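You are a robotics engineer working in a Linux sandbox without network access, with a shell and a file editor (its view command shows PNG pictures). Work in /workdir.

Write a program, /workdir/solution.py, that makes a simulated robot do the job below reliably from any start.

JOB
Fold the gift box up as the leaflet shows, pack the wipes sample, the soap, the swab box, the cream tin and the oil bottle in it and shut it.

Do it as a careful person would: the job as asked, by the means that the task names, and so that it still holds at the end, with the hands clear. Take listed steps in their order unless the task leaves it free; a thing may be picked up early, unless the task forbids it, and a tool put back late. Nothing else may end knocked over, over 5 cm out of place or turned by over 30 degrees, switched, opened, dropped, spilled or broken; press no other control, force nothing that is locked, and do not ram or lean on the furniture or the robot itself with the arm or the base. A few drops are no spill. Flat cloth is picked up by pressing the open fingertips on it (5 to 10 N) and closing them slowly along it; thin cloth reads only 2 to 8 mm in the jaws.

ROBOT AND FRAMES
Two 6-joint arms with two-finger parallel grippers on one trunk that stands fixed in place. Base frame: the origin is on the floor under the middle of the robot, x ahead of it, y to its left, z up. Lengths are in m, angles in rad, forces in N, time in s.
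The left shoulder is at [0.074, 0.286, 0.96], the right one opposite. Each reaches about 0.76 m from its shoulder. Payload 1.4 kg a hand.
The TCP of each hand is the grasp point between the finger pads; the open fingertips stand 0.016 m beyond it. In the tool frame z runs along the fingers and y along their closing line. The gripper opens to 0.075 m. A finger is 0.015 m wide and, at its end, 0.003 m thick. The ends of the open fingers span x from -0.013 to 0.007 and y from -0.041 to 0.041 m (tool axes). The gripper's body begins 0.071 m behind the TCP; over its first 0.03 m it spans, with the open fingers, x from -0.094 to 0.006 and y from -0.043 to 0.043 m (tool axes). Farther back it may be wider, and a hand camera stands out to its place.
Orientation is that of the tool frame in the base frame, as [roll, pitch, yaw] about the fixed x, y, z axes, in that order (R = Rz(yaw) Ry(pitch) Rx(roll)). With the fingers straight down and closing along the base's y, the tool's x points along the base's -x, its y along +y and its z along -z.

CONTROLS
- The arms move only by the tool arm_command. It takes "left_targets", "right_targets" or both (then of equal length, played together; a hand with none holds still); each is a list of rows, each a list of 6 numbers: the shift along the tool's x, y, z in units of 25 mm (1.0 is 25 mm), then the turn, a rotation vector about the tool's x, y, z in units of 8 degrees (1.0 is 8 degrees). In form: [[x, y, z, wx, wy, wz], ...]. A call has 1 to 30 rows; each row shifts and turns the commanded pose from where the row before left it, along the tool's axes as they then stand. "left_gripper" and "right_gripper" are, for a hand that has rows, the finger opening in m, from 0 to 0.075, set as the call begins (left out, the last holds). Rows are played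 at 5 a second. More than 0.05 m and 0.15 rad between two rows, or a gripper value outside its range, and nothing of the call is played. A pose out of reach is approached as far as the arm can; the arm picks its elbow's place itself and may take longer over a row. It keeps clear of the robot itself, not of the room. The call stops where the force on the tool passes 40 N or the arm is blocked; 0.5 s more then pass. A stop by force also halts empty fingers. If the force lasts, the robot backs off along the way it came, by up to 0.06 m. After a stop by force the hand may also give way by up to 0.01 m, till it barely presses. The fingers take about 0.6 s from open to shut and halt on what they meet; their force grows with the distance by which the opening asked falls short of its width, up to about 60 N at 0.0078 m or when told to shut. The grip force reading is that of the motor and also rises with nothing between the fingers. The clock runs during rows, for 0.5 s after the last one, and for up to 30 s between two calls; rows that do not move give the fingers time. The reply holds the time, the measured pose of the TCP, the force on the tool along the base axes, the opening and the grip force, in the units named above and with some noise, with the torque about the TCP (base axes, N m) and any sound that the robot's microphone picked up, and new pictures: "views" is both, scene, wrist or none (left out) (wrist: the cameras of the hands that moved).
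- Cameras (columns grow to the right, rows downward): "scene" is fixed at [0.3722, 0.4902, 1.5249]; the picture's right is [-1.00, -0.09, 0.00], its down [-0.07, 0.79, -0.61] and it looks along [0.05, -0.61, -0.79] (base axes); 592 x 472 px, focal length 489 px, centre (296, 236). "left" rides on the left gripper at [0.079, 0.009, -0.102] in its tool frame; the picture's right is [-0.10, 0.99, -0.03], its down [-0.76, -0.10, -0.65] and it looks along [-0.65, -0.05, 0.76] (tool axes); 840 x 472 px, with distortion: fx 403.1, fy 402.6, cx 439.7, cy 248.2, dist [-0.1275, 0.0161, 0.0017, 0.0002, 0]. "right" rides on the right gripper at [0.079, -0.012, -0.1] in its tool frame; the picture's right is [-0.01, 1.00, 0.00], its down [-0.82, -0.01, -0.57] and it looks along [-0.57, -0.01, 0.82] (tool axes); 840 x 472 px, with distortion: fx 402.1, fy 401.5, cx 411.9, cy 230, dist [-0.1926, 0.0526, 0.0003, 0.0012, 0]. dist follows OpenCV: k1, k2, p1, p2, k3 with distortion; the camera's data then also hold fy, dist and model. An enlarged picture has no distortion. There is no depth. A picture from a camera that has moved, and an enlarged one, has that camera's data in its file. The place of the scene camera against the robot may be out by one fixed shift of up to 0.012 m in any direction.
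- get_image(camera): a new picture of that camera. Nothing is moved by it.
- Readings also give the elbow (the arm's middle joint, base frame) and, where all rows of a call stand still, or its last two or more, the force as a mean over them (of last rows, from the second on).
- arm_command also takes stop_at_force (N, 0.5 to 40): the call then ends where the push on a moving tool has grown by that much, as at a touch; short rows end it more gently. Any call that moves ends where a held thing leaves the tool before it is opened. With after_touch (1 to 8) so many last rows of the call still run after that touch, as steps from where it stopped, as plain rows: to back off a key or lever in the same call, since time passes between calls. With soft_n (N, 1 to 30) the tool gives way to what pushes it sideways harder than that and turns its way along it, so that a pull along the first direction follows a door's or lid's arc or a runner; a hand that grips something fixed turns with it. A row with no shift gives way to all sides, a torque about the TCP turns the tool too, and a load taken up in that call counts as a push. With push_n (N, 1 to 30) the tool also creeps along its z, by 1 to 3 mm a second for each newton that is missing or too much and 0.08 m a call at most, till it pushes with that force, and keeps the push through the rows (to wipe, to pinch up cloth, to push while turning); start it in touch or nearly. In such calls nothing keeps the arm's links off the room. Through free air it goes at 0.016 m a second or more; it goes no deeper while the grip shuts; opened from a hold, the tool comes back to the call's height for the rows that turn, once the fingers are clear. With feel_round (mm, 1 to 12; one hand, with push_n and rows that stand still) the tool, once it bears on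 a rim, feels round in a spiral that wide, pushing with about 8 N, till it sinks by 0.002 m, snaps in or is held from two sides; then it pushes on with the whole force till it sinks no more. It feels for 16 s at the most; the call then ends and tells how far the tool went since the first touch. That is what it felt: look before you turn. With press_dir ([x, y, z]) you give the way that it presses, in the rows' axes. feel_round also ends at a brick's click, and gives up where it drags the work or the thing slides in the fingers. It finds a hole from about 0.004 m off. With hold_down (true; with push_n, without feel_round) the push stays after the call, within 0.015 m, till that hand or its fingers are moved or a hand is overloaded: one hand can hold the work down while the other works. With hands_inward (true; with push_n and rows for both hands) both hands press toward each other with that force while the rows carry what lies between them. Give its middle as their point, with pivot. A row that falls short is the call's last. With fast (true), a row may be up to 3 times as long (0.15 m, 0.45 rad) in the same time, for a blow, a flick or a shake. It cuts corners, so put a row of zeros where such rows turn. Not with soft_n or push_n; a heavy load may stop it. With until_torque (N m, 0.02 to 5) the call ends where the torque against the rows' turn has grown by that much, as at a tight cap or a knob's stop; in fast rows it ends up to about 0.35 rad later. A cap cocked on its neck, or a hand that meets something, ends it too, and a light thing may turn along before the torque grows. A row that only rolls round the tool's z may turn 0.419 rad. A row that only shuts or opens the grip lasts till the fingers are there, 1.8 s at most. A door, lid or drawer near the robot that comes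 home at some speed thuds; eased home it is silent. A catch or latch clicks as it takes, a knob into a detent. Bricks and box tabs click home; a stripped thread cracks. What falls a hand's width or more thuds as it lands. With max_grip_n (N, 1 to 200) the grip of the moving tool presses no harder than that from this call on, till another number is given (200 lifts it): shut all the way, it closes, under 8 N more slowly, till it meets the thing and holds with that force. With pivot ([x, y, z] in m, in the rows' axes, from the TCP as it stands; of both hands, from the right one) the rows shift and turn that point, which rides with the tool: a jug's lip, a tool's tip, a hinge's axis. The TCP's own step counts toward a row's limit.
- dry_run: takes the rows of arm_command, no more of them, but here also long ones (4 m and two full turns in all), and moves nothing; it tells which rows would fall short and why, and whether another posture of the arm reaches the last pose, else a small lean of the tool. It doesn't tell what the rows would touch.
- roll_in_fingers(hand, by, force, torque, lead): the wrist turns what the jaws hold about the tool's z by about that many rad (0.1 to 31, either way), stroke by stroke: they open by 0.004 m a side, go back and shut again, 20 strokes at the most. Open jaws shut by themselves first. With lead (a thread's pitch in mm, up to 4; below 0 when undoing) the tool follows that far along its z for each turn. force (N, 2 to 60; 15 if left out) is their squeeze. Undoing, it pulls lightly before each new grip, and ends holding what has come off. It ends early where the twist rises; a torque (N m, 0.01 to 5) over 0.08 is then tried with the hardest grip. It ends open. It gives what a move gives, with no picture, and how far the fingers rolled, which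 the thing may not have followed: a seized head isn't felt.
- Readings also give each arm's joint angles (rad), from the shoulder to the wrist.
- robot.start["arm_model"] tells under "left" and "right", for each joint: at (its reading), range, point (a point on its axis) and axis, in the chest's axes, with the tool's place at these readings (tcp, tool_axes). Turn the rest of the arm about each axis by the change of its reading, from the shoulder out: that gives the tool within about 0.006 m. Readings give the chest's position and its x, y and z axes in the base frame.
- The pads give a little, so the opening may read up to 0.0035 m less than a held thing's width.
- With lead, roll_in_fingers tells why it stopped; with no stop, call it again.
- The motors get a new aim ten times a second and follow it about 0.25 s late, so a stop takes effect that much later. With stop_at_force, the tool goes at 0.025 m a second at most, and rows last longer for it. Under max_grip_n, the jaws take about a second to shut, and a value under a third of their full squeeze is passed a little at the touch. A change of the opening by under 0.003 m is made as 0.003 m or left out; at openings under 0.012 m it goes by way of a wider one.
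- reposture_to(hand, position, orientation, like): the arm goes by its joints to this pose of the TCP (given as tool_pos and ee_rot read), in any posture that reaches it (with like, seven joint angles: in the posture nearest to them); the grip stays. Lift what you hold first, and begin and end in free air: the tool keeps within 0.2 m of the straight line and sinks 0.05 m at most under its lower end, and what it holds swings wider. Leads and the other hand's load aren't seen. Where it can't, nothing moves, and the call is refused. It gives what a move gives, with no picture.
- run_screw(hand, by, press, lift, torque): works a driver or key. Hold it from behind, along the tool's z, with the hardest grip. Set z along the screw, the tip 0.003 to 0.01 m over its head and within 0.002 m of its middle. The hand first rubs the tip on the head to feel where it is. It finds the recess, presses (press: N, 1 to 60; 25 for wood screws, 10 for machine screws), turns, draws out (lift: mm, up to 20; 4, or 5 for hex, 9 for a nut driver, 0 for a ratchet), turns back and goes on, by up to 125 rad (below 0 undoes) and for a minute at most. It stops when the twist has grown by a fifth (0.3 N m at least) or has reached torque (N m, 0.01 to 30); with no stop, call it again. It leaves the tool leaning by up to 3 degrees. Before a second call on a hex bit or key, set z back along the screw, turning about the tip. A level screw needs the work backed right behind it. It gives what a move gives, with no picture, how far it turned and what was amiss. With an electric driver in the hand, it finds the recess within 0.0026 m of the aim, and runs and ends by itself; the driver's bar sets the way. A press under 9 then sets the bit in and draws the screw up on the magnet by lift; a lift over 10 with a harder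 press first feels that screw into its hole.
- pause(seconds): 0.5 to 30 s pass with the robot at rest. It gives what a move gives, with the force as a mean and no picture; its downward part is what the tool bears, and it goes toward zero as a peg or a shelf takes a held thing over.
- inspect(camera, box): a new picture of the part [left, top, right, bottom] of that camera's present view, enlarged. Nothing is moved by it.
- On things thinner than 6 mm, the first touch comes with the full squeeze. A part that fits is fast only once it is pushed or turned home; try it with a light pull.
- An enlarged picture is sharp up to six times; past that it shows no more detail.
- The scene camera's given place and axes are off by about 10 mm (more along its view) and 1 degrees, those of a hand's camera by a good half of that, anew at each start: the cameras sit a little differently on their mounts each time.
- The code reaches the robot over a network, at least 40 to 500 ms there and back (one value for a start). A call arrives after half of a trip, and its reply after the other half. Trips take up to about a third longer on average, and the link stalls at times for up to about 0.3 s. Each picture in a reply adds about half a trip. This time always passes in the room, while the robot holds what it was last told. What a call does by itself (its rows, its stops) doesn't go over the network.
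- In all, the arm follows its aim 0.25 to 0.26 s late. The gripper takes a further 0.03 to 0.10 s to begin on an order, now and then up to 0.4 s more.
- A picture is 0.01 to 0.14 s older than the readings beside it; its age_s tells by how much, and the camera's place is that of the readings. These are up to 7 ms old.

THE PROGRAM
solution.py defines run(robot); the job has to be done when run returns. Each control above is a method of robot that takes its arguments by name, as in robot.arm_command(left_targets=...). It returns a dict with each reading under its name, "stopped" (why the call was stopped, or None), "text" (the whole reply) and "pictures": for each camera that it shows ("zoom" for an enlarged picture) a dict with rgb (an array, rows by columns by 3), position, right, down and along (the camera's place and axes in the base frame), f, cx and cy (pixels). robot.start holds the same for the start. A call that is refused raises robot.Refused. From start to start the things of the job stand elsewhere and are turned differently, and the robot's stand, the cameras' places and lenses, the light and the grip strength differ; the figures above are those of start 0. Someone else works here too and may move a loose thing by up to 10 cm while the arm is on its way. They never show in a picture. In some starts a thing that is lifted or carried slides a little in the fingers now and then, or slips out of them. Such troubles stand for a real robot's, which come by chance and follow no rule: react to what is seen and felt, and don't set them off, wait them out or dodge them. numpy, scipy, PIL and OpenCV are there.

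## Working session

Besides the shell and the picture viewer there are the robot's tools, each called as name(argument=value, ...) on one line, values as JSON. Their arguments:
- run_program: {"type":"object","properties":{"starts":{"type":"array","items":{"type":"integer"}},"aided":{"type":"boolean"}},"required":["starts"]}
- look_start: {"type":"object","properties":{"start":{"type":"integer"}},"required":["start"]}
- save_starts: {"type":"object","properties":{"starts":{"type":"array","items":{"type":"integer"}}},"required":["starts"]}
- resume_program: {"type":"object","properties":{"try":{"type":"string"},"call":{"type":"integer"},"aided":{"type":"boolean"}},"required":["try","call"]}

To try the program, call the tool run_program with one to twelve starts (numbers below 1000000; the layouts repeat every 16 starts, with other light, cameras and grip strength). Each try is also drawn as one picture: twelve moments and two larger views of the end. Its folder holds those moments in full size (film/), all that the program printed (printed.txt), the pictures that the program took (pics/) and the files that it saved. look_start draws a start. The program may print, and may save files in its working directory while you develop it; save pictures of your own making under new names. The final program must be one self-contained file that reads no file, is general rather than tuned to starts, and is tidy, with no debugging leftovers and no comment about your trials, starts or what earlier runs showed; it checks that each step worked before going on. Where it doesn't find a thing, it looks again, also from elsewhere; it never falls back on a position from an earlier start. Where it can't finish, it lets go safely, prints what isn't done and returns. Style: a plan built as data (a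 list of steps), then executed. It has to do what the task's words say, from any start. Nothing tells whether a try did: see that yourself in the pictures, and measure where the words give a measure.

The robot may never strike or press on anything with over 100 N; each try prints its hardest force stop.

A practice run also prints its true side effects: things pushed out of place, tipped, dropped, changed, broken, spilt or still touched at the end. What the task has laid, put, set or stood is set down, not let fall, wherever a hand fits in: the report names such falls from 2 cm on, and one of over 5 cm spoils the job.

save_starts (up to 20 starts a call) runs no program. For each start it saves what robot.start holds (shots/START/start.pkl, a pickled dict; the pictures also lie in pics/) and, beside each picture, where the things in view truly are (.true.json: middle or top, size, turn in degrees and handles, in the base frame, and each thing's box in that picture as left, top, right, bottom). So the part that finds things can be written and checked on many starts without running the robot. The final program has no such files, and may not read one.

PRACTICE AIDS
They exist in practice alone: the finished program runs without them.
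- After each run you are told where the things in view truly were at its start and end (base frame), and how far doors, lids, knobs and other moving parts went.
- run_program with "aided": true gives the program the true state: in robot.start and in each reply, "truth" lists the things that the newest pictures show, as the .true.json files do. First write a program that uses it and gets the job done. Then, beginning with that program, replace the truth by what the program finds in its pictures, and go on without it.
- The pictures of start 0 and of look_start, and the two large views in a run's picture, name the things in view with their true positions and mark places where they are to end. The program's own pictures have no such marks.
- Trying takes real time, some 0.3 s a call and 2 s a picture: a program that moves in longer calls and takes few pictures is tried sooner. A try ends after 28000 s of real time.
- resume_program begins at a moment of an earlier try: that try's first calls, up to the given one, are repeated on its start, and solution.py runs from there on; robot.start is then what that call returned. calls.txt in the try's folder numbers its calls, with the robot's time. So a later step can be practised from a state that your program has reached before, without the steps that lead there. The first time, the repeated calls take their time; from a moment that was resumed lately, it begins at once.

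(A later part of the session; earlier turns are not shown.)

```bash
cd /workdir && cat src/c_box.py src/d_view.py src/gg_watch.py
```

```text
# ---------------------------------------------------------------- the box
# The box's frame lies on the table under the middle of its floor, with x to the box's right and y
# toward the lid. A panel's outline is given as it lies in the flat blank.

HALF_BOARD = 1.5


@dataclass
class Panel:
    parent: str
    hinge: tuple
    heading: float
    outline: np.ndarray


def mirrored(half):
    return np.array(half + [(-x, y) for x, y in reversed(half)], float)


def make_panels():
    panels = {
        'floor': Panel(None, (0, 0), 0, mirrored([(121.5, -64), (121.5, 64)])),
        'front wall': Panel('floor', (0, -64), -90, mirrored([(123, -109.1), (123, -64)])),
        'wall top': Panel('front wall', (0, -109.1), -90, mirrored([(118.5, -115.9), (118.8, -109.1)])),
        'inner wall': Panel('wall top', (0, -115.9), -90, mirrored([(115.9, -157.6), (118.5, -115.9)])),
        'back wall': Panel('floor', (0, 64), 90, mirrored([(121.6, 64), (121.6, 109.2)])),
        'lid': Panel('back wall', (0, 109.2), 90, mirrored([(117.8, 109.2), (117.8, 227.2)])),
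        'flap': Panel('lid', (0, 227.2), 90, mirrored([(112.4, 227.2), (100.7, 263.2)])),
    }
    for side, sign in (('left', -1), ('right', 1)):
        for name, parent, (x, y), heading, outline in (
                ('side', 'floor', (121.5, 0), 90 - 90 * sign,
                 [(121.5, -60.7), (166.6, -60.7), (166.6, 60.7), (121.5, 60.7)]),
                ('front ear', side + ' side', (144.8, -60.7), -90,
                 [(124.9, -60.7), (124.9, -118.3), (154.7, -118.3), (164.7, -98.3), (164.7, -60.7)]),
                ('back ear', side + ' side', (144.8, 60.7), 90,
                 [(124.9, 60.7), (164.8, 60.7), (164.8, 92.4), (155.2, 112.3), (124.9, 112.3)]),
                ('wing', 'lid', (117, 181), 90 - 90 * sign,
                 [(117.8, 114.9), (124.9, 116.5), (132.1, 121.4), (142.7, 133.7), (154.1, 156), (154.1, 205.8),
                  (117.8, 220.2)])):
            panels[f'{side} {name}'] = Panel(parent, (sign * x, y), heading, (np.array(outline) * [sign, 1])[::sign])
    return panels


PANELS = make_panels()
FLAT = {name: 0. for name in PANELS if name != 'floor'}
BLANK = mirrored([
    (49.5, -157.6), (51.4, -160.4), (82.8, -160.4), (84.4, -157.6), (115.9, -157.6), (118.5, -118.3), (154.7, -118.3),
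    (164.7, -98.3), (164.7, -60.7), (166.6, -60.7), (166.6, 60.7), (164.8, 60.7), (164.8, 92.4), (155.2, 112.3),
    (118, 112.3), (117.8, 114.9), (124.9, 116.5), (132.1, 121.4), (142.7, 133.7), (154.1, 156), (154.1, 205.8),
    (117.8, 220.2), (117.8, 227.2), (112.4, 227.2), (100.7, 263.2)])
FLAT_CREASE = {name: at(*panel.hinge) @ rz(panel.heading) for name, panel in PANELS.items()}
FROM_CREASE = {name: inv(pose) for name, pose in FLAT_CREASE.items()}


def panel_frames(angles):
    """For each panel, the pose that takes its flat outline to the middle of the folded board."""
    frames = {'floor': at(z=HALF_BOARD)}
    for name in FLAT:
        frames[name] = frames[PANELS[name].parent] @ FLAT_CREASE[name] @ ry(-angles[name]) @ FROM_CREASE[name]
    return frames


def crease(name, angles=FLAT):
    """The frame on the middle of a panel's crease: x out along its parent, z to the inside.

    The panel folds by ry(-angle), and a hand leans outward by ry(lean).
    """
    return panel_frames(angles)[PANELS[name].parent] @ FLAT_CREASE[name]


def along_edges(outline, spacing, margin):
    """Points on an outline, and its outward normals there."""
    points, normals = [], []
    for start, end in zip(outline, np.roll(outline, -1, 0)):
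        length = norm(end - start)
        if length > 2.5 * margin:
            dx, dy = (end - start) / length
            for run in np.linspace(margin, length - margin, int(length / spacing) + 2):
                points.append([start[0] + dx * run, start[1] + dy * run, 0])
                normals.append([dy, -dx, 0])
    return np.array(points), np.array(normals)


def bounds(outline):
    """For each edge of a convex outline, the row that gives with (x, y, 1) how far a point lies outside it."""
    edges = np.roll(outline, -1, 0) - outline
    normals = np.c_[edges[:, 1], -edges[:, 0]] / norm(edges)[:, None]
    return np.c_[normals, -(outline * normals).sum(1)]


def spread_over(outline, spacing):
    grid = np.array(list(product(range(-170, 170, spacing), range(-160, 270, spacing), [0])))
    return np.r_[along_edges(outline, spacing, .1)[0], grid[((grid + [0, 0, 1]) @ bounds(outline).T < -4).all(1)]]


PANEL_BOUNDS = np.float32([np.resize(bounds(panel.outline), (7, 3)) for panel in PANELS.values()])
PANEL_POINTS = {name: spread_over(panel.outline, 14) for name, panel in PANELS.items()}


def box_points(angles, names=PANELS):
    frames = panel_frames(angles)
    return np.concatenate([carry(frames[name], PANEL_POINTS[name]) for name in names])


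def behind_panels(eye, points, frames):
    """Which of the points the panels, placed by their frames, hide from the eye."""
    local = carry(inv(np.array([frames[name] for name in PANELS])), np.r_[[eye], points]).astype(np.float32)
    eye, local = local[:, :1], local[:, 1:]
    panels, rays = np.nonzero(local[..., 2] * np.sign(eye[..., 2]) < -2)
    eye, local = eye[panels, 0], local[panels, rays]
    cross = local + (eye - local) * (local[:, 2:] / (local[:, 2:] - eye[:, 2:])) + np.float32([0, 0, 1])
    inside = (np.einsum('nij,nj->ni', PANEL_BOUNDS[panels], cross) < 0).all(1)
    return np.bincount(rays[inside], minlength=len(points)) > 0


def hangs_on(name, root):
    return name is not None and (name == root or hangs_on(PANELS[name].parent, root))
# ---------------------------------------------------------------- pictures

def sample(image, pixels, outside=np.nan):
    flat = np.nan_to_num(pixels, nan=-9).reshape(-1, pixels.shape[-2], 2).astype(np.float32)
    values = cv2.remap(image, flat, None, cv2.INTER_LINEAR, borderValue=(outside,) * 3)
    return values.reshape(pixels.shape[:-1] + image.shape[2:])


class View:
    """A picture with its camera. `given` is the pose that came with it, `pose` the corrected one."""

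    def __init__(self, picture, hand=None, read=None, opening=75, other_arm=None):
        self.hand, self.read, self.opening, self.other_arm = hand, read, opening, other_arm
        self.rgb = np.asarray(picture['rgb'], np.uint8)
        self.given = at(*np.multiply(picture['position'], 1000))
        axes = np.array([picture['right'], picture['down'], picture['along']]).T
        self.given[:3, :3] = Rotation.from_matrix(axes).as_matrix()
        self.pose = self.given
        self.focal = np.array([picture['f'], picture.get('fy', picture['f'])])
        self.centre = np.array([picture['cx'], picture['cy']]) - .5
        self.distortion = np.array(picture.get('dist', np.zeros(5)), float)

    def project(self, points, pose=None):
        """Pixels of the points; NaN for those that the lens does not cover."""
        pose = self.pose if pose is None else pose
        local = (points - pose[:3, 3]) @ pose[:3, :3]
        depth = np.where(local[..., 2] > norm(local[..., :2]) / 1.7, local[..., 2], np.nan)
        x, y = local[..., 0] / depth, local[..., 1] / depth
        k1, k2, p1, p2, k3 = self.distortion
        r2 = x * x + y * y
        gain = 1 + r2 * (k1 + r2 * (k2 + r2 * k3))
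        bent = [x * gain + 2 * p1 * x * y + p2 * (r2 + 2 * x * x), y * gain + p1 * (r2 + 2 * y * y) + 2 * p2 * x * y]
        return np.stack(bent, -1) * self.focal + self.centre

    def log_colours(self, blur=.8):
        return np.log(cv2.GaussianBlur(self.rgb.astype(np.float32), (0, 0), blur) + 25)

    def pinkness(self):
        return self.log_colours() @ np.float32([1, -2, 1])

    def brightness(self):
        return self.log_colours().mean(2)


# The table is mapped in square cells.
CELL = 5
MAP_CORNER = np.array([-50, -650])
MAP_XY = MAP_CORNER + CELL * np.stack(np.meshgrid(np.arange(200), np.arange(290), indexing='ij'), -1)


def disc(radius):
    return cv2.getStructuringElement(cv2.MORPH_ELLIPSE, (2 * round(radius) + 1,) * 2)


def cells_of(points):
    cells = np.clip(np.rint((points[..., :2] - MAP_CORNER) / CELL).astype(int), 0, np.array(MAP_XY.shape[:2]) - 1)
    return cells[..., 0], cells[..., 1]


def from_above(view, image, height, grid=MAP_XY):
    """The image as it falls on a grid's cells at that height."""
    return sample(image, view.project(np.dstack([grid, np.full(grid.shape[:2], height)])))


def edges_of(image, faint):
    """For each cell, a complex number: near 1 in size on an edge that is more than faint, at twice the angle of its normal."""
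    squares = np.nan_to_num(np.atleast_3d((np.gradient(image, axis=0) + 1j * np.gradient(image, axis=1)) ** 2).sum(2))
    return squares / (np.abs(squares) + faint ** 2)


def best_match(votes, edges, grid, outline, yaws, rim):
    """The x, y and yaw at which an outline follows the edges, with high votes inside and low ones round it, and how well."""
    cell = grid[1, 0, 0] - grid[0, 0, 0]
    half, best = int((norm(outline).max() + rim) / cell) + 2, (np.zeros(3), 0)
    for yaw in yaws:
        corners = np.rint(8 * (outline @ rz(yaw)[:2, :2].T / cell + half)).astype(np.int32)
        inside = cv2.blur(cv2.fillPoly(np.zeros((2 * half + 1,) * 2, np.float32), [corners[:, ::-1]], 1, shift=3), (3, 3))
        around, border = cv2.dilate(inside, disc(rim / cell)) - inside, edges_of(inside, .3)
        border /= np.abs(border).sum()
        match = sum(cv2.filter2D(np.float32(image), -1, np.float32(stencil), borderType=cv2.BORDER_CONSTANT) for image, stencil in (
            (votes / 4, inside / inside.sum() - around / around.sum()), (edges.real / 2, border.real), (edges.imag / 2, border.imag)))
        if match.max() > best[1]:
            best = np.r_[grid.reshape(-1, 2)[match.argmax()], yaw].astype(float), match.max()
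    return best


def find_blank(view, height):
    """Rough x, y and yaw of the flat blank, and how well it matches."""
    pink, bright = (from_above(view, image, height) for image in (view.pinkness(), view.brightness()))
    lit = bright > np.nanpercentile(bright, 80) - .55
    if lit.sum() < 500:
        return np.zeros(3), 0
    middle = (np.percentile(pink[lit], 15) + np.percentile(pink[lit], 97)) / 2
    votes = np.where(lit, np.clip((pink - middle) / .1, -1, 1), 0)
    return best_match(2 * votes, 0 * votes, MAP_XY, BLANK, range(-180, 180, 3), 20)


def camera_on_blank(view, guess):
    """The camera's pose in the frame of the flat blank and its covariance, or None if it is unclear."""
    points, normals = along_edges(BLANK, 5, 2)
    points[:, 2] = 2 * HALF_BOARD
    pink, bright, pose = view.pinkness(), view.brightness(), guess
    for reach in (40, 30, 20, 12, 8, 5, 4):
        pixels = view.project(points, pose)
        way = view.project(points + np.cross([0, 0, 1], normals), pose) - pixels
        out = np.c_[-way[:, 1], way[:, 0]] / norm(way)[:, None]
        steps = np.arange(-reach - 3, reach + 3.1, .25)
        values = sample(pink, pixels[:, None] + out[:, None] * steps[:, None])
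        drop = np.nan_to_num(sum(values[:, 12 - k:len(steps) - 12 - k] - values[:, 12 + k:len(steps) - 12 + k]
                                 for k in (3, 6, 9)) / 3)
        edge = pixels + out * steps[12 + drop.argmax(1), None]
        good = (drop.max(1) > .1) & (sample(bright, edge + out * 12) > sample(bright, edge - out * 4) - .55)
        if good.sum() < 50:
            return None

        def misfit(change):
            found = np.nan_to_num(view.project(points[good], pose @ from_vector(change)) - edge[good])
            return np.r_[(found * out[good]).sum(1), change * .03]

        fit = least_squares(misfit, np.zeros(6), loss='cauchy', f_scale=reach / 6, max_nfev=15)
        pose = pose @ from_vector(fit.x)
    if np.median(np.abs(fit.fun)) > .7:
        return None
    return pose, inv(fit.jac.T @ fit.jac) * 1.5 ** 2


OPEN_TIPS = np.array([[-38.7, 6, 0], [38.7, 6, 0]])


def find_fingertips(views):
    """The pixels of the two open fingertips in these pictures of one hand camera; NaN where unclear."""
    tips = np.full((2, 2), np.nan)
    for i, (u, v) in enumerate(np.rint(np.nan_to_num(views[0].project(OPEN_TIPS, inv(views[0].read) @ views[0].given)))):
        patches = [cv2.getRectSubPix(view.rgb, (120, 100), (u - .5, v + 9.5)).mean(2) for view in views]
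        patch = cv2.GaussianBlur(np.median([patch / patch.mean() for patch in patches], 0), (0, 0), .7)
        level, _ = cv2.threshold(np.uint8(patch / patch.max() * 255), 0, 1, cv2.THRESH_OTSU)
        _, labels = cv2.connectedComponents(np.uint8(patch / patch.max() * 255 <= level))
        if labels[-1].any():
            rows, columns = np.nonzero(labels == np.bincount(labels[-1][labels[-1] > 0]).argmax())
            top = rows < rows.min() + 4
            if rows.min() > 2 and 12 < top.sum() < 50:
                tips[i] = u - 60 + columns[top].mean(), v - 40 + rows.min() - .5
    return tips


def calibrate(arms, sightings, place, height):
    """Fits the arms' errors, the blank's place and the table's height to (view, pose, covariance)s."""
    play = np.diag([.8, .8, .8, .15, .15, .15]) ** 2
    stacks, tips = {}, {}
    for hand in HANDS:
        own = [(view.read, view.given, inv(pose), inv(np.linalg.cholesky(covariance + play)))
               for view, pose, covariance in sightings if view.hand == hand]
        if own:
            stacks[hand] = [np.array(column) for column in zip(*own)]
            views = [view for view, _, _ in sightings if view.hand == hand]
            tips[hand] = views[0], find_fingertips(views)

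    def misfit(values):
        blank = at(*(place[:2] + values[36:38]), height + values[39]) @ rz(place[2] + values[38])
        parts = [values[36:] / 30]
        for hand, errors in zip(HANDS, values[:36].reshape(2, 18)):
            arms[hand].errors = errors * Arm.ERROR_SPREAD
            parts.append(errors)
            if hand in stacks:
                read, given, seen, weight = stacks[hand]
                off = to_vector(seen @ inv(blank) @ arms[hand].true_camera(read, given))
                parts.append((weight @ off[..., None]).ravel())
                view, pixels = tips[hand]
                camera = inv(view.read) @ view.given @ from_vector(arms[hand].errors[12:])
                parts.append(np.nan_to_num(view.project(OPEN_TIPS, camera) - pixels).ravel())
        return np.concatenate(parts)

    values = least_squares(misfit, np.zeros(40), loss='soft_l1', f_scale=2, max_nfev=25).x
    misfit(values)
    return place + values[36:39], height + values[39]
# ---------------------------------------------------------------- looking

class Watcher(Worker):
    """Finds out where things are."""

    def __init__(self, robot):
        super().__init__(robot)
        self.lenses = {hand: View(robot.start['pictures'][hand], hand, self.driver.read(hand)) for hand in HANDS}
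        self.views, self.sightings = [], []

    def picture(self, hand):
        reply = self.driver.robot.get_image(camera=hand)
        read = read_pose(reply, hand) if hand + '_tool_pos' in reply else self.driver.read(hand)
        other_arm = arm_balls(OTHER[hand], self.driver.joints(OTHER[hand]))
        return self.corrected(View(reply['pictures'][hand], hand, read, self.driver.opening(hand), other_arm))

    def corrected(self, view):
        view.pose = self.arms[view.hand].true_camera(view.read, view.given)
        return view

    def lookouts(self, hand, middle, heights, count):
        """Poses round a spot that the hand is free to take, and the joint angles for them."""
        low, high = [-400, -400, heights[0], -180, 0, -180], [400, 400, heights[1], 180, 50, 180]
        x, y, z, way, lean, roll = self.chance.uniform(low, high, (count, 6)).T
        poses = at(middle[0] + x, middle[1] + y, self.table + z) @ rz(way) @ ry(lean) @ rz(roll)
        joints = self.arms[hand].joints(poses)
        free = joint_room(joints) > 4
        room = partial(self.room_for, hand, other_joints=self.driver.joints(OTHER[hand]), relief=self.relief())
        free[free] = in_batches(room, joints[free]) > 30
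        return poses[free], joints[free]

    def take_watch(self, hand, points, eyes=()):
        """Moves a hand to where its camera sees the points well, from another side than the eyes; gives the camera's place."""
        middle, lens = points.mean(0), self.lenses[hand]
        poses, joints = self.lookouts(hand, middle, (130, 330), 16000)
        if not len(poses):
            raise Mishap('there is no place to look from')
        cameras = (poses @ inv(lens.read) @ lens.given)[:, :3, 3]
        rays = (cameras - middle) / norm(cameras - middle)[:, None]
        merit = (2 * in_sight(lens, poses, points).mean(1) - norm(cameras - middle) / 600 + np.minimum(rays[:, 2], .88)
                 - np.abs(joints - self.driver.joints(hand)).max(1) / 700)
        for eye in eyes:
            merit -= rays @ (eye - middle) / norm(eye - middle)
        if len(eyes) % 2:
            merit -= 2 * shadowed(eyes[-1], points, arm_balls(hand, joints)).mean(1)
        other_arm = arm_balls(OTHER[hand], self.driver.joints(OTHER[hand]))
        best = max(np.argsort(-merit)[:60], key=lambda i: merit[i] - 2 * np.mean(
            behind_trunk(cameras[i], points) | shadowed(cameras[i], points, other_arm) & len(eyes) % 2))
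        self.travel(hand, joints[best], settle=2)
        return cameras[best]

    def look_round(self, hand, middle):
        """A view of the table round this spot."""
        self.take_watch(hand, np.c_[grid_round(np.array(middle), 150, 60).reshape(-1, 2), np.full(36, self.table)])
        return self.picture(hand)

    def spot_blank(self):
        """Finds the blank roughly, by the scene camera or else by looking round with the hands."""
        self.fixed = np.where(MAP_XY[..., 0] < 480, 150, TALLEST).astype(np.float32)
        self.park()
        finds = [find_blank(View(self.driver.robot.get_image(camera='scene')['pictures']['scene']), self.table)]
        for hand, y in (('left', 250), ('left', 100), ('left', 400), ('right', 0)):
            if max(share for _, share in finds) < .6:
                finds.append(find_blank(self.look_round(hand, (370, y)), self.table))
        self.place, share = max(finds, key=lambda find: find[1])
        if share < .3:
            raise Mishap('the flat box is not to be seen')

    def blank_cells(self):
        return stamp(empty_map(), carry(self.box, np.pad(BLANK, ((0, 0), (0, 1)))), 1)

    def sight_blank(self, hand, count, heights, share):
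        """Takes pictures of the blank from postures that differ as much as they can."""
        self.park(OTHER[hand])
        poses, joints = self.lookouts(hand, carry(self.box, [[0, 50, 0]])[0], heights, 50000)
        shown = in_sight(self.lenses[hand], poses, carry(self.box, along_edges(BLANK, 30, 4)[0])).mean(1)
        merit = np.minimum(shown, share) - norm(poses[:, :2, 3] - self.place[:2]) / 3000
        joints = joints[np.argsort(-merit)[:max(20, len(poses) // 9)]]
        taken = [joints_for(hand, view.read) for view, _, _ in self.sightings if view.hand == hand]
        chosen = []
        for _ in range(min(count, len(joints))):
            apart = norm((joints[:, None] - np.array(taken + chosen or [joints.mean(0)])) * [1, 1, 1, 1.5, 2, .7]).min(1)
            chosen.append(joints[apart.argmax() if taken or chosen else apart.argmin()])
        while chosen:
            self.travel(hand, chosen.pop(np.abs(np.array(chosen) - self.driver.joints(hand)).max(1).argmin()), settle=2)
            self.note_blank(self.picture(hand))

    def note_blank(self, view):
        self.views.append(view)
        found = camera_on_blank(view, inv(self.box) @ view.pose)
        if found:
            self.sightings.append((view, *found))
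            self.place, self.table = calibrate(self.arms, self.sightings, self.place, self.table)

    def tinted(self, view):
        """The view with its tints, freed of the camera's cast by the colour of the table."""
        points = np.c_[MAP_XY[self.support > 15], np.full((self.support > 15).sum(), self.table)][::7]
        image = tints(view)
        bare = sample(image, view.project(points))[~self.hidden(view, points)]
        return view, image - np.nan_to_num(np.nanmedian(np.r_[bare, [TABLE_TINT]], 0)) + TABLE_TINT

    def map_table(self):
        self.support, _ = map_room(list(map(self.corrected, self.views)), self.table, self.blank_cells(), [])
        images = list(map(self.tinted, self.views))
        self.gifts, self.fixed = {}, empty_map()
        for name in sorted(GIFTS, key=lambda name: GIFTS[name].tint is None):
            others = [] if GIFTS[name].tint else list(self.gifts.values())
            self.seek(name, images, *((np.mean(others, 0), 330) if others else (self.place, 700)))
        self.support, self.fixed = map_room(self.views, self.table, self.blank_cells(), list(map(self.gift_points, self.gifts)))

    def survey(self):
        """Finds the blank, the gifts and all else on the table, and gauges the arms and cameras by the blank."""
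        self.spot_blank()
        self.fixed[self.blank_cells() > 0] = 0
        self.views, self.sightings = [], []
        for hand, outward in zip(HANDS, (1, -1)):
            self.sight_blank(hand, 5, (120, 300), .65)
            for x, y in ((330, 260), (480, 330), (370, 420)):
                self.views.append(self.look_round(hand, (x, carry(self.box, [[0, 50, 0]])[0, 1] + outward * y)))
        self.map_table()
        for hand in reversed(HANDS):
            self.sight_blank(hand, 5, (45, 130), .45)
        self.map_table()

    def hidden(self, view, points):
        eye, *local = carry(inv(self.box), np.r_[[view.pose[:3, 3]], points])
        return behind_robot(view, points) | behind_panels(eye, np.reshape(local, (-1, 3)), panel_frames(self.angles))

    def seek(self, name, images, middle, reach):
        """Notes the place of a gift if the images show it near this spot, and tells whether they do."""
        taken = np.maximum(self.fixed, self.gift_heights(self.gifts.keys() - {name})) > 0
        spot = partial(spot_gift, GIFTS[name], images, self.table, hidden=self.hidden, taken=shrunk(taken, 5) | (self.support < -30))
        rough, _ = spot(grid_round(middle, reach, CELL), range(0, 360, 20))
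        place, match = spot(grid_round(rough, 66, 1.5), range(-180, 180, 3))
        if match > .3:
            self.gifts[name] = place
        return match > .3

    def confirm(self, name, hand):
        """Checks by the camera of the hand above a gift that it lies there."""
        if not self.seek(name, [self.tinted(self.picture(hand))], self.gifts[name], 130):
            del self.gifts[name]
            raise Mishap(f'the {name} is not where it should be')

    def search(self, name):
        """Looks for a lost gift all over the table, beginning at the box."""
        spots = sorted(product((300, 480), range(-350, 500, 200)), key=lambda spot: norm(spot - self.place[:2]))
        for middle in [self.place[:2]] * 2 + spots:
            hand = 'left' if middle[1] > 0 else 'right'
            self.park(OTHER[hand])
            if self.seek(name, [self.tinted(self.look_round(hand, middle))], np.array(middle), 250):
                return
        raise Mishap(f'the {name} is not to be found')

    def look(self):
        """Finds anew where the box lies, how it is folded and where the gifts near it are."""
        angles = {**self.angles, **self.expected}
        points = np.r_[self.chance.choice(box_points(angles), 35), self.chance.choice(box_points(angles, self.expected or PANELS), 25)]
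        views, eyes = [], []
        for _ in range(3):
            for hand in sorted(HANDS, key=lambda hand: self.driver.read(hand)[2, 3]):
                eyes.append(self.take_watch(hand, carry(self.box, points), eyes))
            views += [self.picture(hand) for hand in HANDS]
            if self.track(views):
                break
        images = list(map(self.tinted, views))
        for name in self.loose_gifts():
            former = self.gifts[name]
            if self.seek(name, images, former, 150) and norm((self.gifts[name] - former)[:2]) < 15:
                self.gifts[name] = former
```

```bash
cd /workdir && cat src/a_geom.py src/b_arm.py src/e_room.py src/eg_gifts.py
```

```text
"""Folds the gift box, packs the five gifts into it and shuts it.

Lengths are in mm, angles in degrees, forces in N and moments in N mm. Poses are 4 x 4 matrices;
most functions also take stacks of them.
"""
import re
from contextlib import suppress
from dataclasses import dataclass, replace
from functools import partial
from itertools import groupby, product

import cv2
import numpy as np
from scipy.optimize import least_squares
from scipy.sparse import csr_matrix
from scipy.sparse.csgraph import dijkstra
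from scipy.spatial.transform import Rotation

HANDS = ('left', 'right')
SPINS, ALL_SPINS = (0, 180), (0, 90, 180, 270)
OTHER = {'left': 'right', 'right': 'left'}


class Mishap(Exception):
    """A step went wrong, and may be tried again."""


class OutOfReach(Mishap):
    """An arm could not follow its path."""


class NoRoom(Mishap):
    """No place of the box allows a step."""


# ---------------------------------------------------------------- poses

def at(x=0., y=0., z=0.):
    pose = np.tile(np.eye(4), np.broadcast(x, y, z).shape + (1, 1))
    pose[..., 0, 3], pose[..., 1, 3], pose[..., 2, 3] = x, y, z
    return pose


def cos(angle):
    return np.cos(np.radians(angle))


def sin(angle):
    return np.sin(np.radians(angle))


def atan2(y, x):
    return np.degrees(np.arctan2(y, x))


def wrap(angle):
    return (angle + 180) % 360 - 180


def turn(axis, angle):
    i, j = (axis + 1) % 3, (axis + 2) % 3
    pose = np.tile(np.eye(4), np.shape(angle) + (1, 1))
    pose[..., i, i] = pose[..., j, j] = cos(angle)
    pose[..., j, i] = sin(angle)
    pose[..., i, j] = -pose[..., j, i]
    return pose


def rx(angle):
    return turn(0, angle)


def ry(angle):
    return turn(1, angle)


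def rz(angle):
    return turn(2, angle)


def inv(pose):
    return np.linalg.inv(pose)


def norm(vectors):
    return np.linalg.norm(vectors, axis=-1)


def carry(pose, points):
    """The points (n x 3) as the pose places them."""
    return np.asarray(points, float) @ np.swapaxes(pose[..., :3, :3], -1, -2) + pose[..., None, :3, 3]


def from_vector(vector):
    """The pose given by a shift and a rotation vector."""
    pose = at(*vector[:3])
    pose[:3, :3] = cv2.Rodrigues(np.radians(vector[3:]))[0]
    return pose


def to_vector(pose):
    return np.concatenate([pose[..., :3, 3], Rotation.from_matrix(pose[..., :3, :3]).as_rotvec(degrees=True)], -1)


def place_of(pose):
    """The x, y and yaw of a pose on the table."""
    return np.r_[pose[:2, 3], atan2(pose[1, 0], pose[0, 0])]


def blend(start, end, share):
    return start @ from_vector(to_vector(inv(start) @ end) * share)


def in_batches(function, stack):
    """The function's values for a tall stack, worked out in little memory."""
    return np.concatenate([function(stack[first:first + 500]) for first in range(0, len(stack), 500)] + [[]])
# ---------------------------------------------------------------- arms
# The hand's frame has its origin between the fingertips, z up the fingers, x along their closing
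# line and y toward the camera.

TOOL_TO_HAND = at(z=16) @ rx(180) @ rz(-90)
WRIST_TO_HAND = at(166.3, 0, -44) @ ry(90) @ TOOL_TO_HAND
LINKS = [(at(), 2), (at(20), 1), (at(z=264), 1), (at(245, 0, 60), 1), (at(74), 2), (at(), 0)]
SHOULDER = {'left': at(60, 300, 960), 'right': at(60, -300, 960)}
JOINT_RANGE = np.array([[-148, -88, -68, -88, -88, -118], [148, 118, 85, 88, 88, 118]])
JOINT_STIFFNESS = np.radians([70e3, 70e3, 65e3, 12e3, 10.5e3, 10e3])
HAND_BALLS = np.array([[-36, -3, 7], [36, -3, 7], [-44, -6, 60], [44, -6, 60], [-22, -61, 80], [22, -61, 80],
                       [0, 0, 6], [0, -20, 41], [0, -44, 81], [0, -44, 116], [0, -44, 156], [0, 87, 127], [0, 40, 124]])
WRIST_BALLS = np.array([[74, 0, 0], [100, 0, -45], [70, 0, 50], [45, 0, 5]])
BALL_RADII = np.array([14, 14, 24, 24, 52, 52] + [14, 27, 50, 47, 35, 21, 15] + [40, 30, 48, 54] + [55, 49, 44, 44] + [45, 45, 45, 55])
OF_HAND, OF_FOREARM, OF_UPPER_ARM, BUT_FINGERS = slice(0, 16), slice(15, 21), slice(21, 25), slice(6, 25)
TRUNK = np.array([156, 440, 852])


def arm_frames(hand, joints):
    """The frame after each joint, then that of the hand."""
    frames = [SHOULDER[hand]]
    for i, (link, axis) in enumerate(LINKS):
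        frames.append(frames[-1] @ link @ turn(axis, joints[..., i]))
    return frames[1:] + [frames[-1] @ WRIST_TO_HAND]


def hand_pose(hand, joints):
    return arm_frames(hand, joints)[-1]


def joints_for(hand, pose):
    """Inverse kinematics. For a pose out of reach the elbow is given past its stretched angle."""
    wrist = inv(SHOULDER[hand]) @ pose @ inv(WRIST_TO_HAND)
    swing = atan2(wrist[..., 1, 3], wrist[..., 0, 3])
    wrist = rz(-swing) @ wrist
    pitch = wrap(atan2(-wrist[..., 2, 0], wrist[..., 0, 0]) - 90) + 90
    yaw = np.degrees(np.arcsin(np.clip(wrist[..., 1, 0], -1, 1)))
    roll = atan2(-wrist[..., 1, 2], wrist[..., 1, 1])
    out, up = wrist[..., 0, 3] - 20 - 74 * cos(pitch), wrist[..., 2, 3] + 74 * sin(pitch)
    forearm = np.hypot(245, 60)
    stretch = (out ** 2 + up ** 2 - 264 ** 2 - forearm ** 2) / (2 * 264 * forearm)
    bend = np.degrees(np.arccos(np.clip(stretch, -1, 1))) - 100 * np.maximum(stretch - 1, 0)
    shoulder = atan2(out, up) - atan2(forearm * sin(bend), 264 + forearm * cos(bend))
    elbow = bend - atan2(245, 60)
    return np.stack([swing, shoulder, elbow, pitch - shoulder - elbow, yaw, roll], -1)


def joint_room(joints):
    """Degrees left to the nearest joint stop, or to a nearly stretched elbow."""
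    to_stop = np.minimum(joints - JOINT_RANGE[0], JOINT_RANGE[1] - joints).min(-1)
    return np.minimum(to_stop, (joints[..., 2] + 62) / 2)


def strained(hand, joints, force, moment):
    """The aims at which the soft joints, standing at these angles, exert this load at the fingertips."""
    frames = arm_frames(hand, joints)
    torques = [(frame[..., :3, axis] * (moment + np.cross(frames[-1][..., :3, 3] - frame[..., :3, 3], force))).sum(-1)
               for frame, (_, axis) in zip(frames, LINKS)]
    return joints + np.stack(torques, -1) / JOINT_STIFFNESS


def arm_balls(hand, joints):
    """Middles of the balls that enclose the hand, the forearm and the upper arm."""
    frames = arm_frames(hand, joints)
    forearm = carry(frames[2], [[245 * share, 0, 60 * min(1, 4 * share)] for share in (1, .75, .5, .25)])
    upper_arm = carry(frames[1], [[0, 0, z] for z in (264, 176, 88, 0)])
    return np.concatenate([carry(frames[-1], HAND_BALLS), carry(frames[3], WRIST_BALLS), forearm, upper_arm], -2)


def arms_apart(balls, others, own=BUT_FINGERS, theirs=BUT_FINGERS):
    gaps = norm(balls[..., own, None, :] - others[..., None, theirs, :]) - BALL_RADII[own, None] - BALL_RADII[theirs]
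    return gaps.min((-1, -2))


def trunk_room(balls):
    """The least gap between the hand and the trunk, the mast behind the shoulders or its own arm."""
    hand = balls[..., OF_HAND, :]
    beyond = np.stack([hand[..., 0], np.abs(hand[..., 1]), hand[..., 2]], -1) - TRUNK
    to_trunk = norm(np.maximum(beyond, 0)) + np.minimum(beyond.max(-1), 0)
    gaps = np.minimum(to_trunk, hand[..., 0] - 10) - BALL_RADII[OF_HAND]
    return np.minimum(gaps.min(-1), arms_apart(balls, balls, OF_HAND, OF_UPPER_ARM))


class Arm:
    """Tells how an arm truly stands for a reading, and what to command for a true pose."""

    ERROR_SPREAD = np.array([1, 1, 1, 3, 3, 1] + [6, 6, 6, .4, .4, .4] + [5, 5, 5, .7, .7, .7])

    def __init__(self, hand):
        self.hand = hand
        self.errors = np.zeros(18)

    def mount(self):
        return SHOULDER[self.hand] @ from_vector(self.errors[6:12]) @ inv(SHOULDER[self.hand])

    def true_pose(self, read):
        return self.mount() @ hand_pose(self.hand, joints_for(self.hand, read) + self.errors[:6])

    def true_camera(self, read, camera):
        return self.true_pose(read) @ inv(read) @ camera @ from_vector(self.errors[12:])

    def joints(self, pose):
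        return joints_for(self.hand, inv(self.mount()) @ pose) - self.errors[:6]

    def command(self, pose, force, moment):
        """The pose to command so that the soft arm comes to this pose, exerting this load."""
        joints = strained(self.hand, self.joints(pose), force, moment)
        return hand_pose(self.hand, np.clip(joints, *(JOINT_RANGE * .995)))


def read_pose(reply, hand):
    tool = at(*np.multiply(reply[hand + '_tool_pos'], 1000))
    tool[:3, :3] = Rotation.from_euler('xyz', reply[hand + '_ee_rot']).as_matrix()
    return tool @ TOOL_TO_HAND


def grip_of(hand, opening, squeeze=200):
    return {} if opening is None else {hand + '_gripper': min(opening, 75) / 1000, 'max_grip_n': squeeze}


class Driver:
    """Sends paths to the robot and keeps track of what it was last told."""

    def __init__(self, robot):
        self.robot = robot
        self.reply = robot.start
        self.commanded = {hand: self.read(hand) for hand in HANDS}
        self.adrift = set()
        self.clicks = 0

    def read(self, hand):
        return read_pose(self.reply, hand)

    def opening(self, hand):
        return self.reply[hand + '_opening'] * 1000

    def joints(self, hand):
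        return joints_for(hand, self.commanded[hand])

    def rows_through(self, hand, poses, stride=40, swing=8):
        """The path through the poses, cut into rows of at most that shift and turn."""
        rows, last = [], self.commanded[hand]
        for pose in poses:
            step = to_vector(inv(last) @ pose)
            count = int(max(norm(step[:3]) / stride, norm(step[3:]) / swing)) + 1
            rows += [blend(last, pose, (i + 1) / count) for i in range(count)]
            last = pose
        return rows

    def play(self, paths, loosely=False, **grip):
        """Plays the rows of one hand or of both. `loosely`, what the fingers hold may slip out of them."""
        count = max(map(len, paths.values()))
        paths = {hand: [rows[i * len(rows) // count] for i in range(count)] for hand, rows in paths.items()}
        targets = {}
        for hand, rows in paths.items():
            tools = np.array([self.commanded[hand], *rows[:30]]) @ inv(TOOL_TO_HAND)
            targets[hand + '_targets'] = (to_vector(inv(tools[:-1]) @ tools[1:]) / [25, 25, 25, 8, 8, 8]).tolist()
        try:
            self.reply = self.robot.arm_command(**targets, **grip)
        except self.robot.Refused as refusal:
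            raise Mishap(f'a move was refused ({refusal})') from None
        self.clicks += str(self.reply.get('heard')).count('click')
        self.commanded.update({hand: rows[:30][-1] for hand, rows in paths.items()})
        why = self.reply['stopped'] or ''.join(key for key in self.reply if 'out of reach' in key)
        if why:
            meant = dict(self.commanded)
            for hand in HANDS if self.reply['stopped'] else paths:
                self.commanded[hand] = self.read(hand)
                self.adrift.add(hand)
            slip = re.search(r'row (\d+).*left the tool', why)
            if not (slip and loosely):
                raise (Mishap if self.reply['stopped'] else OutOfReach)(f'a move ended early ({why})')
            left = {hand: paths.get(hand, [])[max(int(slip[1]), 1) - 1:] or [meant[hand]] for hand in HANDS}
            self.play({hand: self.rows_through(hand, rows, 20) for hand, rows in left.items()}, loosely, **grip)
        elif count > 30:
            self.play({hand: rows[30:] for hand, rows in paths.items()}, loosely)

    def anchor(self, hand):
        """After a stop the commanded pose is known only roughly; in free air this makes it exact again."""
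        if hand in self.adrift:
            tool = self.commanded[hand] @ inv(TOOL_TO_HAND)
            with suppress(self.robot.Refused):
                self.reply = self.robot.reposture_to(
                    hand=hand, position=(tool[:3, 3] / 1000).tolist(), like=self.reply[hand + '_joint angles'],
                    orientation=Rotation.from_matrix(tool[:3, :3]).as_euler('xyz').tolist())
                self.adrift.remove(hand)

    def wait(self, seconds):
        self.reply = self.robot.pause(seconds=seconds)
# ---------------------------------------------------------------- the room

FINGER_HEIGHTS, FINGER_THICKNESS = [0, 12, 25, 42, 68], [2.5, 3.7, 5, 10, 22]
TALLEST = 320


def finger_width(height):
    return 12 + .91 * height


def hand_points(opening):
    """Points on the hull of the hand."""
    fingers = [(side * min(43, opening / 2 + thickness), 6 - share * finger_width(z), z)
               for z, thickness in zip(FINGER_HEIGHTS, FINGER_THICKNESS) for side in (-1, 1) for share in (0, .5, 1)]
    return np.array([*fingers, *product((-43, 0, 43), (-94, -44, 6), (87, 125)),
                     *product((-30, 30), (-74, -14), (165, 215)), *product((-18, 18), (65, 100), (108, 140))])


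def grown(image, margin):
    return cv2.dilate(image.astype(np.float32), disc(margin / CELL))


def stamp(image, points, value):
    corners = np.rint((points[:, :2] - MAP_CORNER)[:, ::-1] / CELL).astype(np.int32)
    return cv2.fillPoly(image, [corners], float(value))


def empty_map():
    return np.zeros(MAP_XY.shape[:2], np.float32)


def marked(points):
    mask = empty_map() > 0
    mask[cells_of(points)] = True
    return mask


def distance_to(mask):
    return np.minimum(cv2.distanceTransform(np.uint8(~mask), cv2.DIST_L2, 3), 99) * CELL


class Relief:
    """Tells how far points are from the things that stand on the table."""

    def __init__(self, table, heights):
        beside = np.array([distance_to(heights > z) for z in range(0, 400, 10)]) ** 2
        squares = np.minimum(beside, 80 ** 2)
        for layers in range(1, 9):
            np.minimum(squares[layers:], beside[:-layers] + (10 * layers - 10) ** 2, out=squares[layers:])
        self.table, self.gaps = table, np.sqrt(squares)

    def gap(self, points):
        layer = np.clip((points[..., 2] - self.table) // 10, 0, len(self.gaps) - 1).astype(int)
        return self.gaps[(layer, *cells_of(points))]


def in_sight(view, hand_poses, points):
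    """Which of the points the hand camera of this view would show, clear of the open fingers."""
    local = carry(inv(hand_poses), points)
    camera = inv(view.read) @ view.given
    return sample(unmasked(view), view.project(local, camera), 0) > .5


def unmasked(view):
    """An image that is 0 where a hand camera sees its own fingers."""
    mask = np.ones(view.rgb.shape[:2], np.float32)
    for side in (-1, 1):
        finger = np.array([(side * (view.opening / 2 + x), y, z) for z, thickness in ((-5, 3), (42, 10), (68, 22), (85, 24))
                           for x in (-5, thickness + 5) for y in (10, 2 - finger_width(z))])
        pixels = view.project(finger, inv(view.read) @ view.given)
        cv2.fillConvexPoly(mask, cv2.convexHull(pixels[~np.isnan(pixels[:, 0])].astype(np.int32)), 0)
    return mask


def tints(view, blur=.8):
    """An image of red less green, green less blue and brightness; NaN on the camera's own fingers."""
    image = view.log_colours(blur) @ np.float32([[1, 0, 1 / 3], [-1, 1, 1 / 3], [0, -1, 1 / 3]])
    image[unmasked(view) == 0] = np.nan
    return image


def behind_trunk(camera, points):
    """Which of the points the robot's trunk hides from a camera at this place."""
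    hidden = np.zeros(points.shape[:-1], bool)
    for height in (825, 890):
        cross = points + (camera - points) * ((height - points[..., 2:]) / (camera[2] - points[..., 2:]))
        hidden |= (cross[..., 0] < 180) & (np.abs(cross[..., 1]) < 390) & (camera[2] > height)
    return hidden


def shadowed(camera, points, balls):
    """Which of the points an arm hides from a camera at this place."""
    rays = (points - camera) / norm(points - camera)[:, None]
    along = (balls - camera) @ rays.T
    aside = np.sqrt(np.maximum(norm(balls - camera)[..., None] ** 2 - along ** 2, 0))
    return ((aside < BALL_RADII[:, None] + 15) & (along > 0) & (along < norm(points - camera))).any(-2)


def behind_robot(view, points):
    return behind_trunk(view.pose[:3, 3], points) | shadowed(view.pose[:3, 3], points, view.other_arm)


def shrunk(mask, margin):
    return grown(~mask, margin) == 0


def cast_down(view, points, table):
    """Where the view shows these points against the table."""
    eye = view.pose[:3, 3]
    return eye + (points - eye) * (eye[2] - table) / (eye[2] - points[..., 2:])


BLIND, BARE, DARK, TAKEN = range(4)


def table_votes(view, table, known, bodies):
    """What the view shows on each cell; it is BARE with the colour of the known cells, or behind one of the bodies."""
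    seen = from_above(view, tints(view, 1.5), table)
    shown = ~np.isnan(seen[..., 0])
    shown[shown] = ~behind_robot(view, np.c_[MAP_XY[shown], np.full(shown.sum(), table)])
    if (shown & known).sum() < 150:
        return empty_map() + BLIND
    seen -= np.median(seen[shown & known], 0)
    covered = empty_map()
    for points in bodies:
        stamp(covered, cv2.convexHull(np.float32(cast_down(view, points, table)[:, :2]))[:, 0], 1)
    alike = (norm(seen[..., :2]) < .06) & (seen[..., 2] < .22)
    return np.select([~shown, grown(covered, 10) > 0, seen[..., 2] < -.45, alike], [BLIND, BARE, DARK, BARE], TAKEN)


def table_top(edges, gains, middle):
    """The table's cells and its yaw; its front and its right end are drawn along the edges and round the most gain."""
    best = -np.inf,
    for yaw in np.arange(-45, 45, .5):
        depth, run = np.moveaxis(np.clip((MAP_XY - middle) @ rz(yaw)[:2, :2] // CELL + 200, 0, 399).astype(int), -1, 0)
        facing, gain = (np.bincount((400 * depth + run).ravel(), values.ravel(), 400 ** 2).reshape(400, 400)[260::-1, 300::-1]
                        for values in (edges.real * cos(2 * yaw) + edges.imag * sin(2 * yaw), gains))
        sums = (facing.cumsum(1) - facing.cumsum(0) + gain.cumsum(0).cumsum(1) / 150)[72:, 130:]
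        if sums.max() > best[0]:
            front, end = np.subtract([188, 170], np.unravel_index(sums.argmax(), sums.shape))
            best = sums.max(), (depth > front) & (run > end), yaw
    return best[1:]


def leaning_board(cells):
    """The heights over these cells of a board that leans back from their longest straight front edge."""
    depths = MAP_XY[cells] @ rz(np.arange(-45, 46, 3))[:, :2, 0].T
    depths -= np.percentile(depths, 1, 0)
    return np.clip(45 + 2.5 * depths[:, (depths < 15).sum(0).argmax()], 45, TALLEST)


def map_room(views, table, blank, bodies):
    """How far each cell lies within the table, and how tall things other than the bodies stand on it."""
    votes = np.array([table_votes(view, table, grown(blank, 45) > grown(blank, 15), bodies) for view in views])
    looks, covered = (votes != BLIND).sum(0), grown(blank, 10) > 0
    bare = grown(shrunk((votes == BARE).sum(0) > .4 * looks, 5), 5) > 0
    in_shade = ((votes == DARK).sum(0) > .3 * looks) & (MAP_XY[..., 0] < 280)
    edges = sum(edges_of(from_above(view, view.log_colours(1.5), table), .05) * shrunk(vote != BLIND, 10)
                for view, vote in zip(views, votes)) * ~covered / (looks + 1)
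    top, yaw = table_top(edges, np.select([covered | (looks == 0), bare, in_shade], [0, 1, -.4], -1.5), MAP_XY[covered].mean(0))
    support, leftward = distance_to(~top) - distance_to(top), MAP_XY @ rz(yaw)[:2, 1]
    for points in bodies:
        in_shade |= distance_to(marked(points)) < 42
    things = grown(shrunk((support > 20) & ~bare & ~covered & ~in_shade & (looks > 0), 5), 5) > 0
    heights = things * np.minimum(support + 10, TALLEST)
    for height in (200, 140, 100, 60, 35):
        seen_through = empty_map()
        for view, vote in zip(views, votes):
            if view.pose[2, 3] > table + height + 30:
                ground = cast_down(view, np.dstack([MAP_XY, empty_map() + table + height]), table)
                seen_through += (bare & (vote == BARE))[cells_of(ground)]
        heights[(heights > height) & (seen_through > 0)] = height
    count, labels, stats, _ = cv2.connectedComponentsWithStats(np.uint8(things))
    for label in range(1, count):
        if stats[label, cv2.CC_STAT_AREA] * CELL ** 2 > 12000 and MAP_XY[labels == label, 0].mean() > 480:
            large = np.maximum.accumulate(labels == label, 0)
            leaflet = large & (leftward < leftward[top].min() + 540)
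            heights[large] = TALLEST
            if leaflet.sum() * CELL ** 2 > 30000:
                heights[leaflet] = leaning_board(leaflet)
    heights = np.maximum(heights, 95 * (top & (leftward > leftward[covered].max() + 105)))
    heights[(looks == 0) & (MAP_XY[..., 0] > 260) & top & ~covered] = 170
    return support, heights
# ---------------------------------------------------------------- the gifts

@dataclass
class Gift:
    """`slot` is its x, y and yaw in the box, `brim` the height of its outline, `tint` its colour or None for white."""
    size: tuple
    brim: float
    slot: tuple
    tint: tuple
    outline: np.ndarray = None

    def __post_init__(self):
        if self.outline is None:
            self.outline = mirrored([(1, -1), (1, 1)]) * self.size[:2] / 2

    @property
    def points(self):
        return np.array([(x, y, z) for z in (0, self.size[2]) for x, y in self.outline])

    @property
    def round(self):
        return self.size[0] == self.size[1]

    def gap(self, points):
        """How far these points, given in its own frame, are from it."""
        return norm(np.maximum(np.abs(points) - np.multiply(self.size, [.5, .5, 1]), 0))


GIFTS = {
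    'wipes sample': Gift((72, 52, 22), 14, (-77, 3, 90), (-.05, .39)),
    'soap': Gift((60, 40, 20), 19, (-11, -23, 0), (.055, .38)),
    'swab box': Gift((70, 34, 18), 17, (-4, 30, 0), (-.2, -.15)),
    'cream tin': Gift((48, 48, 18), 18, (72, 27, 90), None, rz(np.arange(0, 360, 20))[:, :2, 0] * 22),
    'oil bottle': Gift((76, 34, 18), 14, (66, -25, 0), (.29, .34), mirrored([(17, -38), (17, 22), (8, 24), (8, 38)])[::-1, ::-1]),
}
TABLE_TINT = np.float32([.05, .1, 0])


def gift_votes(gift, seen, cell):
    """For the tints on a grid: up to 1 where they look like the gift, down to -1 where they do not."""
    tint, light = np.nan_to_num(seen[..., :2]), np.nan_to_num(seen[..., 2], nan=9)
    surroundings = cv2.morphologyEx(light, cv2.MORPH_OPEN, np.ones((int(30 / cell) * 2 + 1,) * 2))
    votes = white = np.clip(np.minimum((.11 - norm(tint)) / .04, (light - surroundings - .14) / .08), -1, 1)
    if gift.tint:
        along, across = np.moveaxis(tint @ rz(atan2(*gift.tint[::-1]))[:2, :2], -1, 0)
        votes = np.clip(np.minimum((along / norm(gift.tint) - .5) / .2, 1.1) - (across / .1) ** 2, -1, 1)
        votes = np.where(cv2.dilate(np.uint8(votes > .5), disc(16 / cell)), np.maximum(votes, white), votes)
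    votes = cv2.morphologyEx(np.where(light < 9, votes, -1), cv2.MORPH_CLOSE, disc(5 / cell))
    return np.where(light < 9, votes, np.nan)


def spot_gift(gift, images, table, grid, yaws, hidden, taken):
    """The place on the grid where the (view, tints) best show the gift, and how well they do."""
    points, cell = np.dstack([grid, np.full(grid.shape[:2], table + 12)]), grid[1, 0, 0] - grid[0, 0, 0]
    votes, edges, weights = 0, 0, .03
    for view, image in images:
        foot, top = (from_above(view, image, table + z, grid) for z in (4, gift.brim))
        vote = np.min([gift_votes(gift, seen, cell) for seen in ([foot, top] if gift.tint else [top])], 0)
        shown = ~np.isnan(vote)
        shown[shown] = ~hidden(view, points[shown])
        distance = norm(points - view.pose[:3, 3])
        weight = shown * ((view.pose[2, 3] - table) / distance) ** 3 * np.minimum(view.focal[0] / distance, 1.5)
        votes, edges, weights = votes + np.nan_to_num(vote) * weight, edges + edges_of(top, .045) * weight, weights + weight
    free = ~taken[cells_of(grid)]
    return best_match(np.where(free, votes / weights, -1), free * edges / weights, grid, gift.outline, [0] if gift.round else yaws, 8)


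def grid_round(place, reach, cell):
    steps = np.arange(-reach, reach + 1, cell)
    return place[:2] + np.stack(np.meshgrid(steps, steps, indexing='ij'), -1)
```

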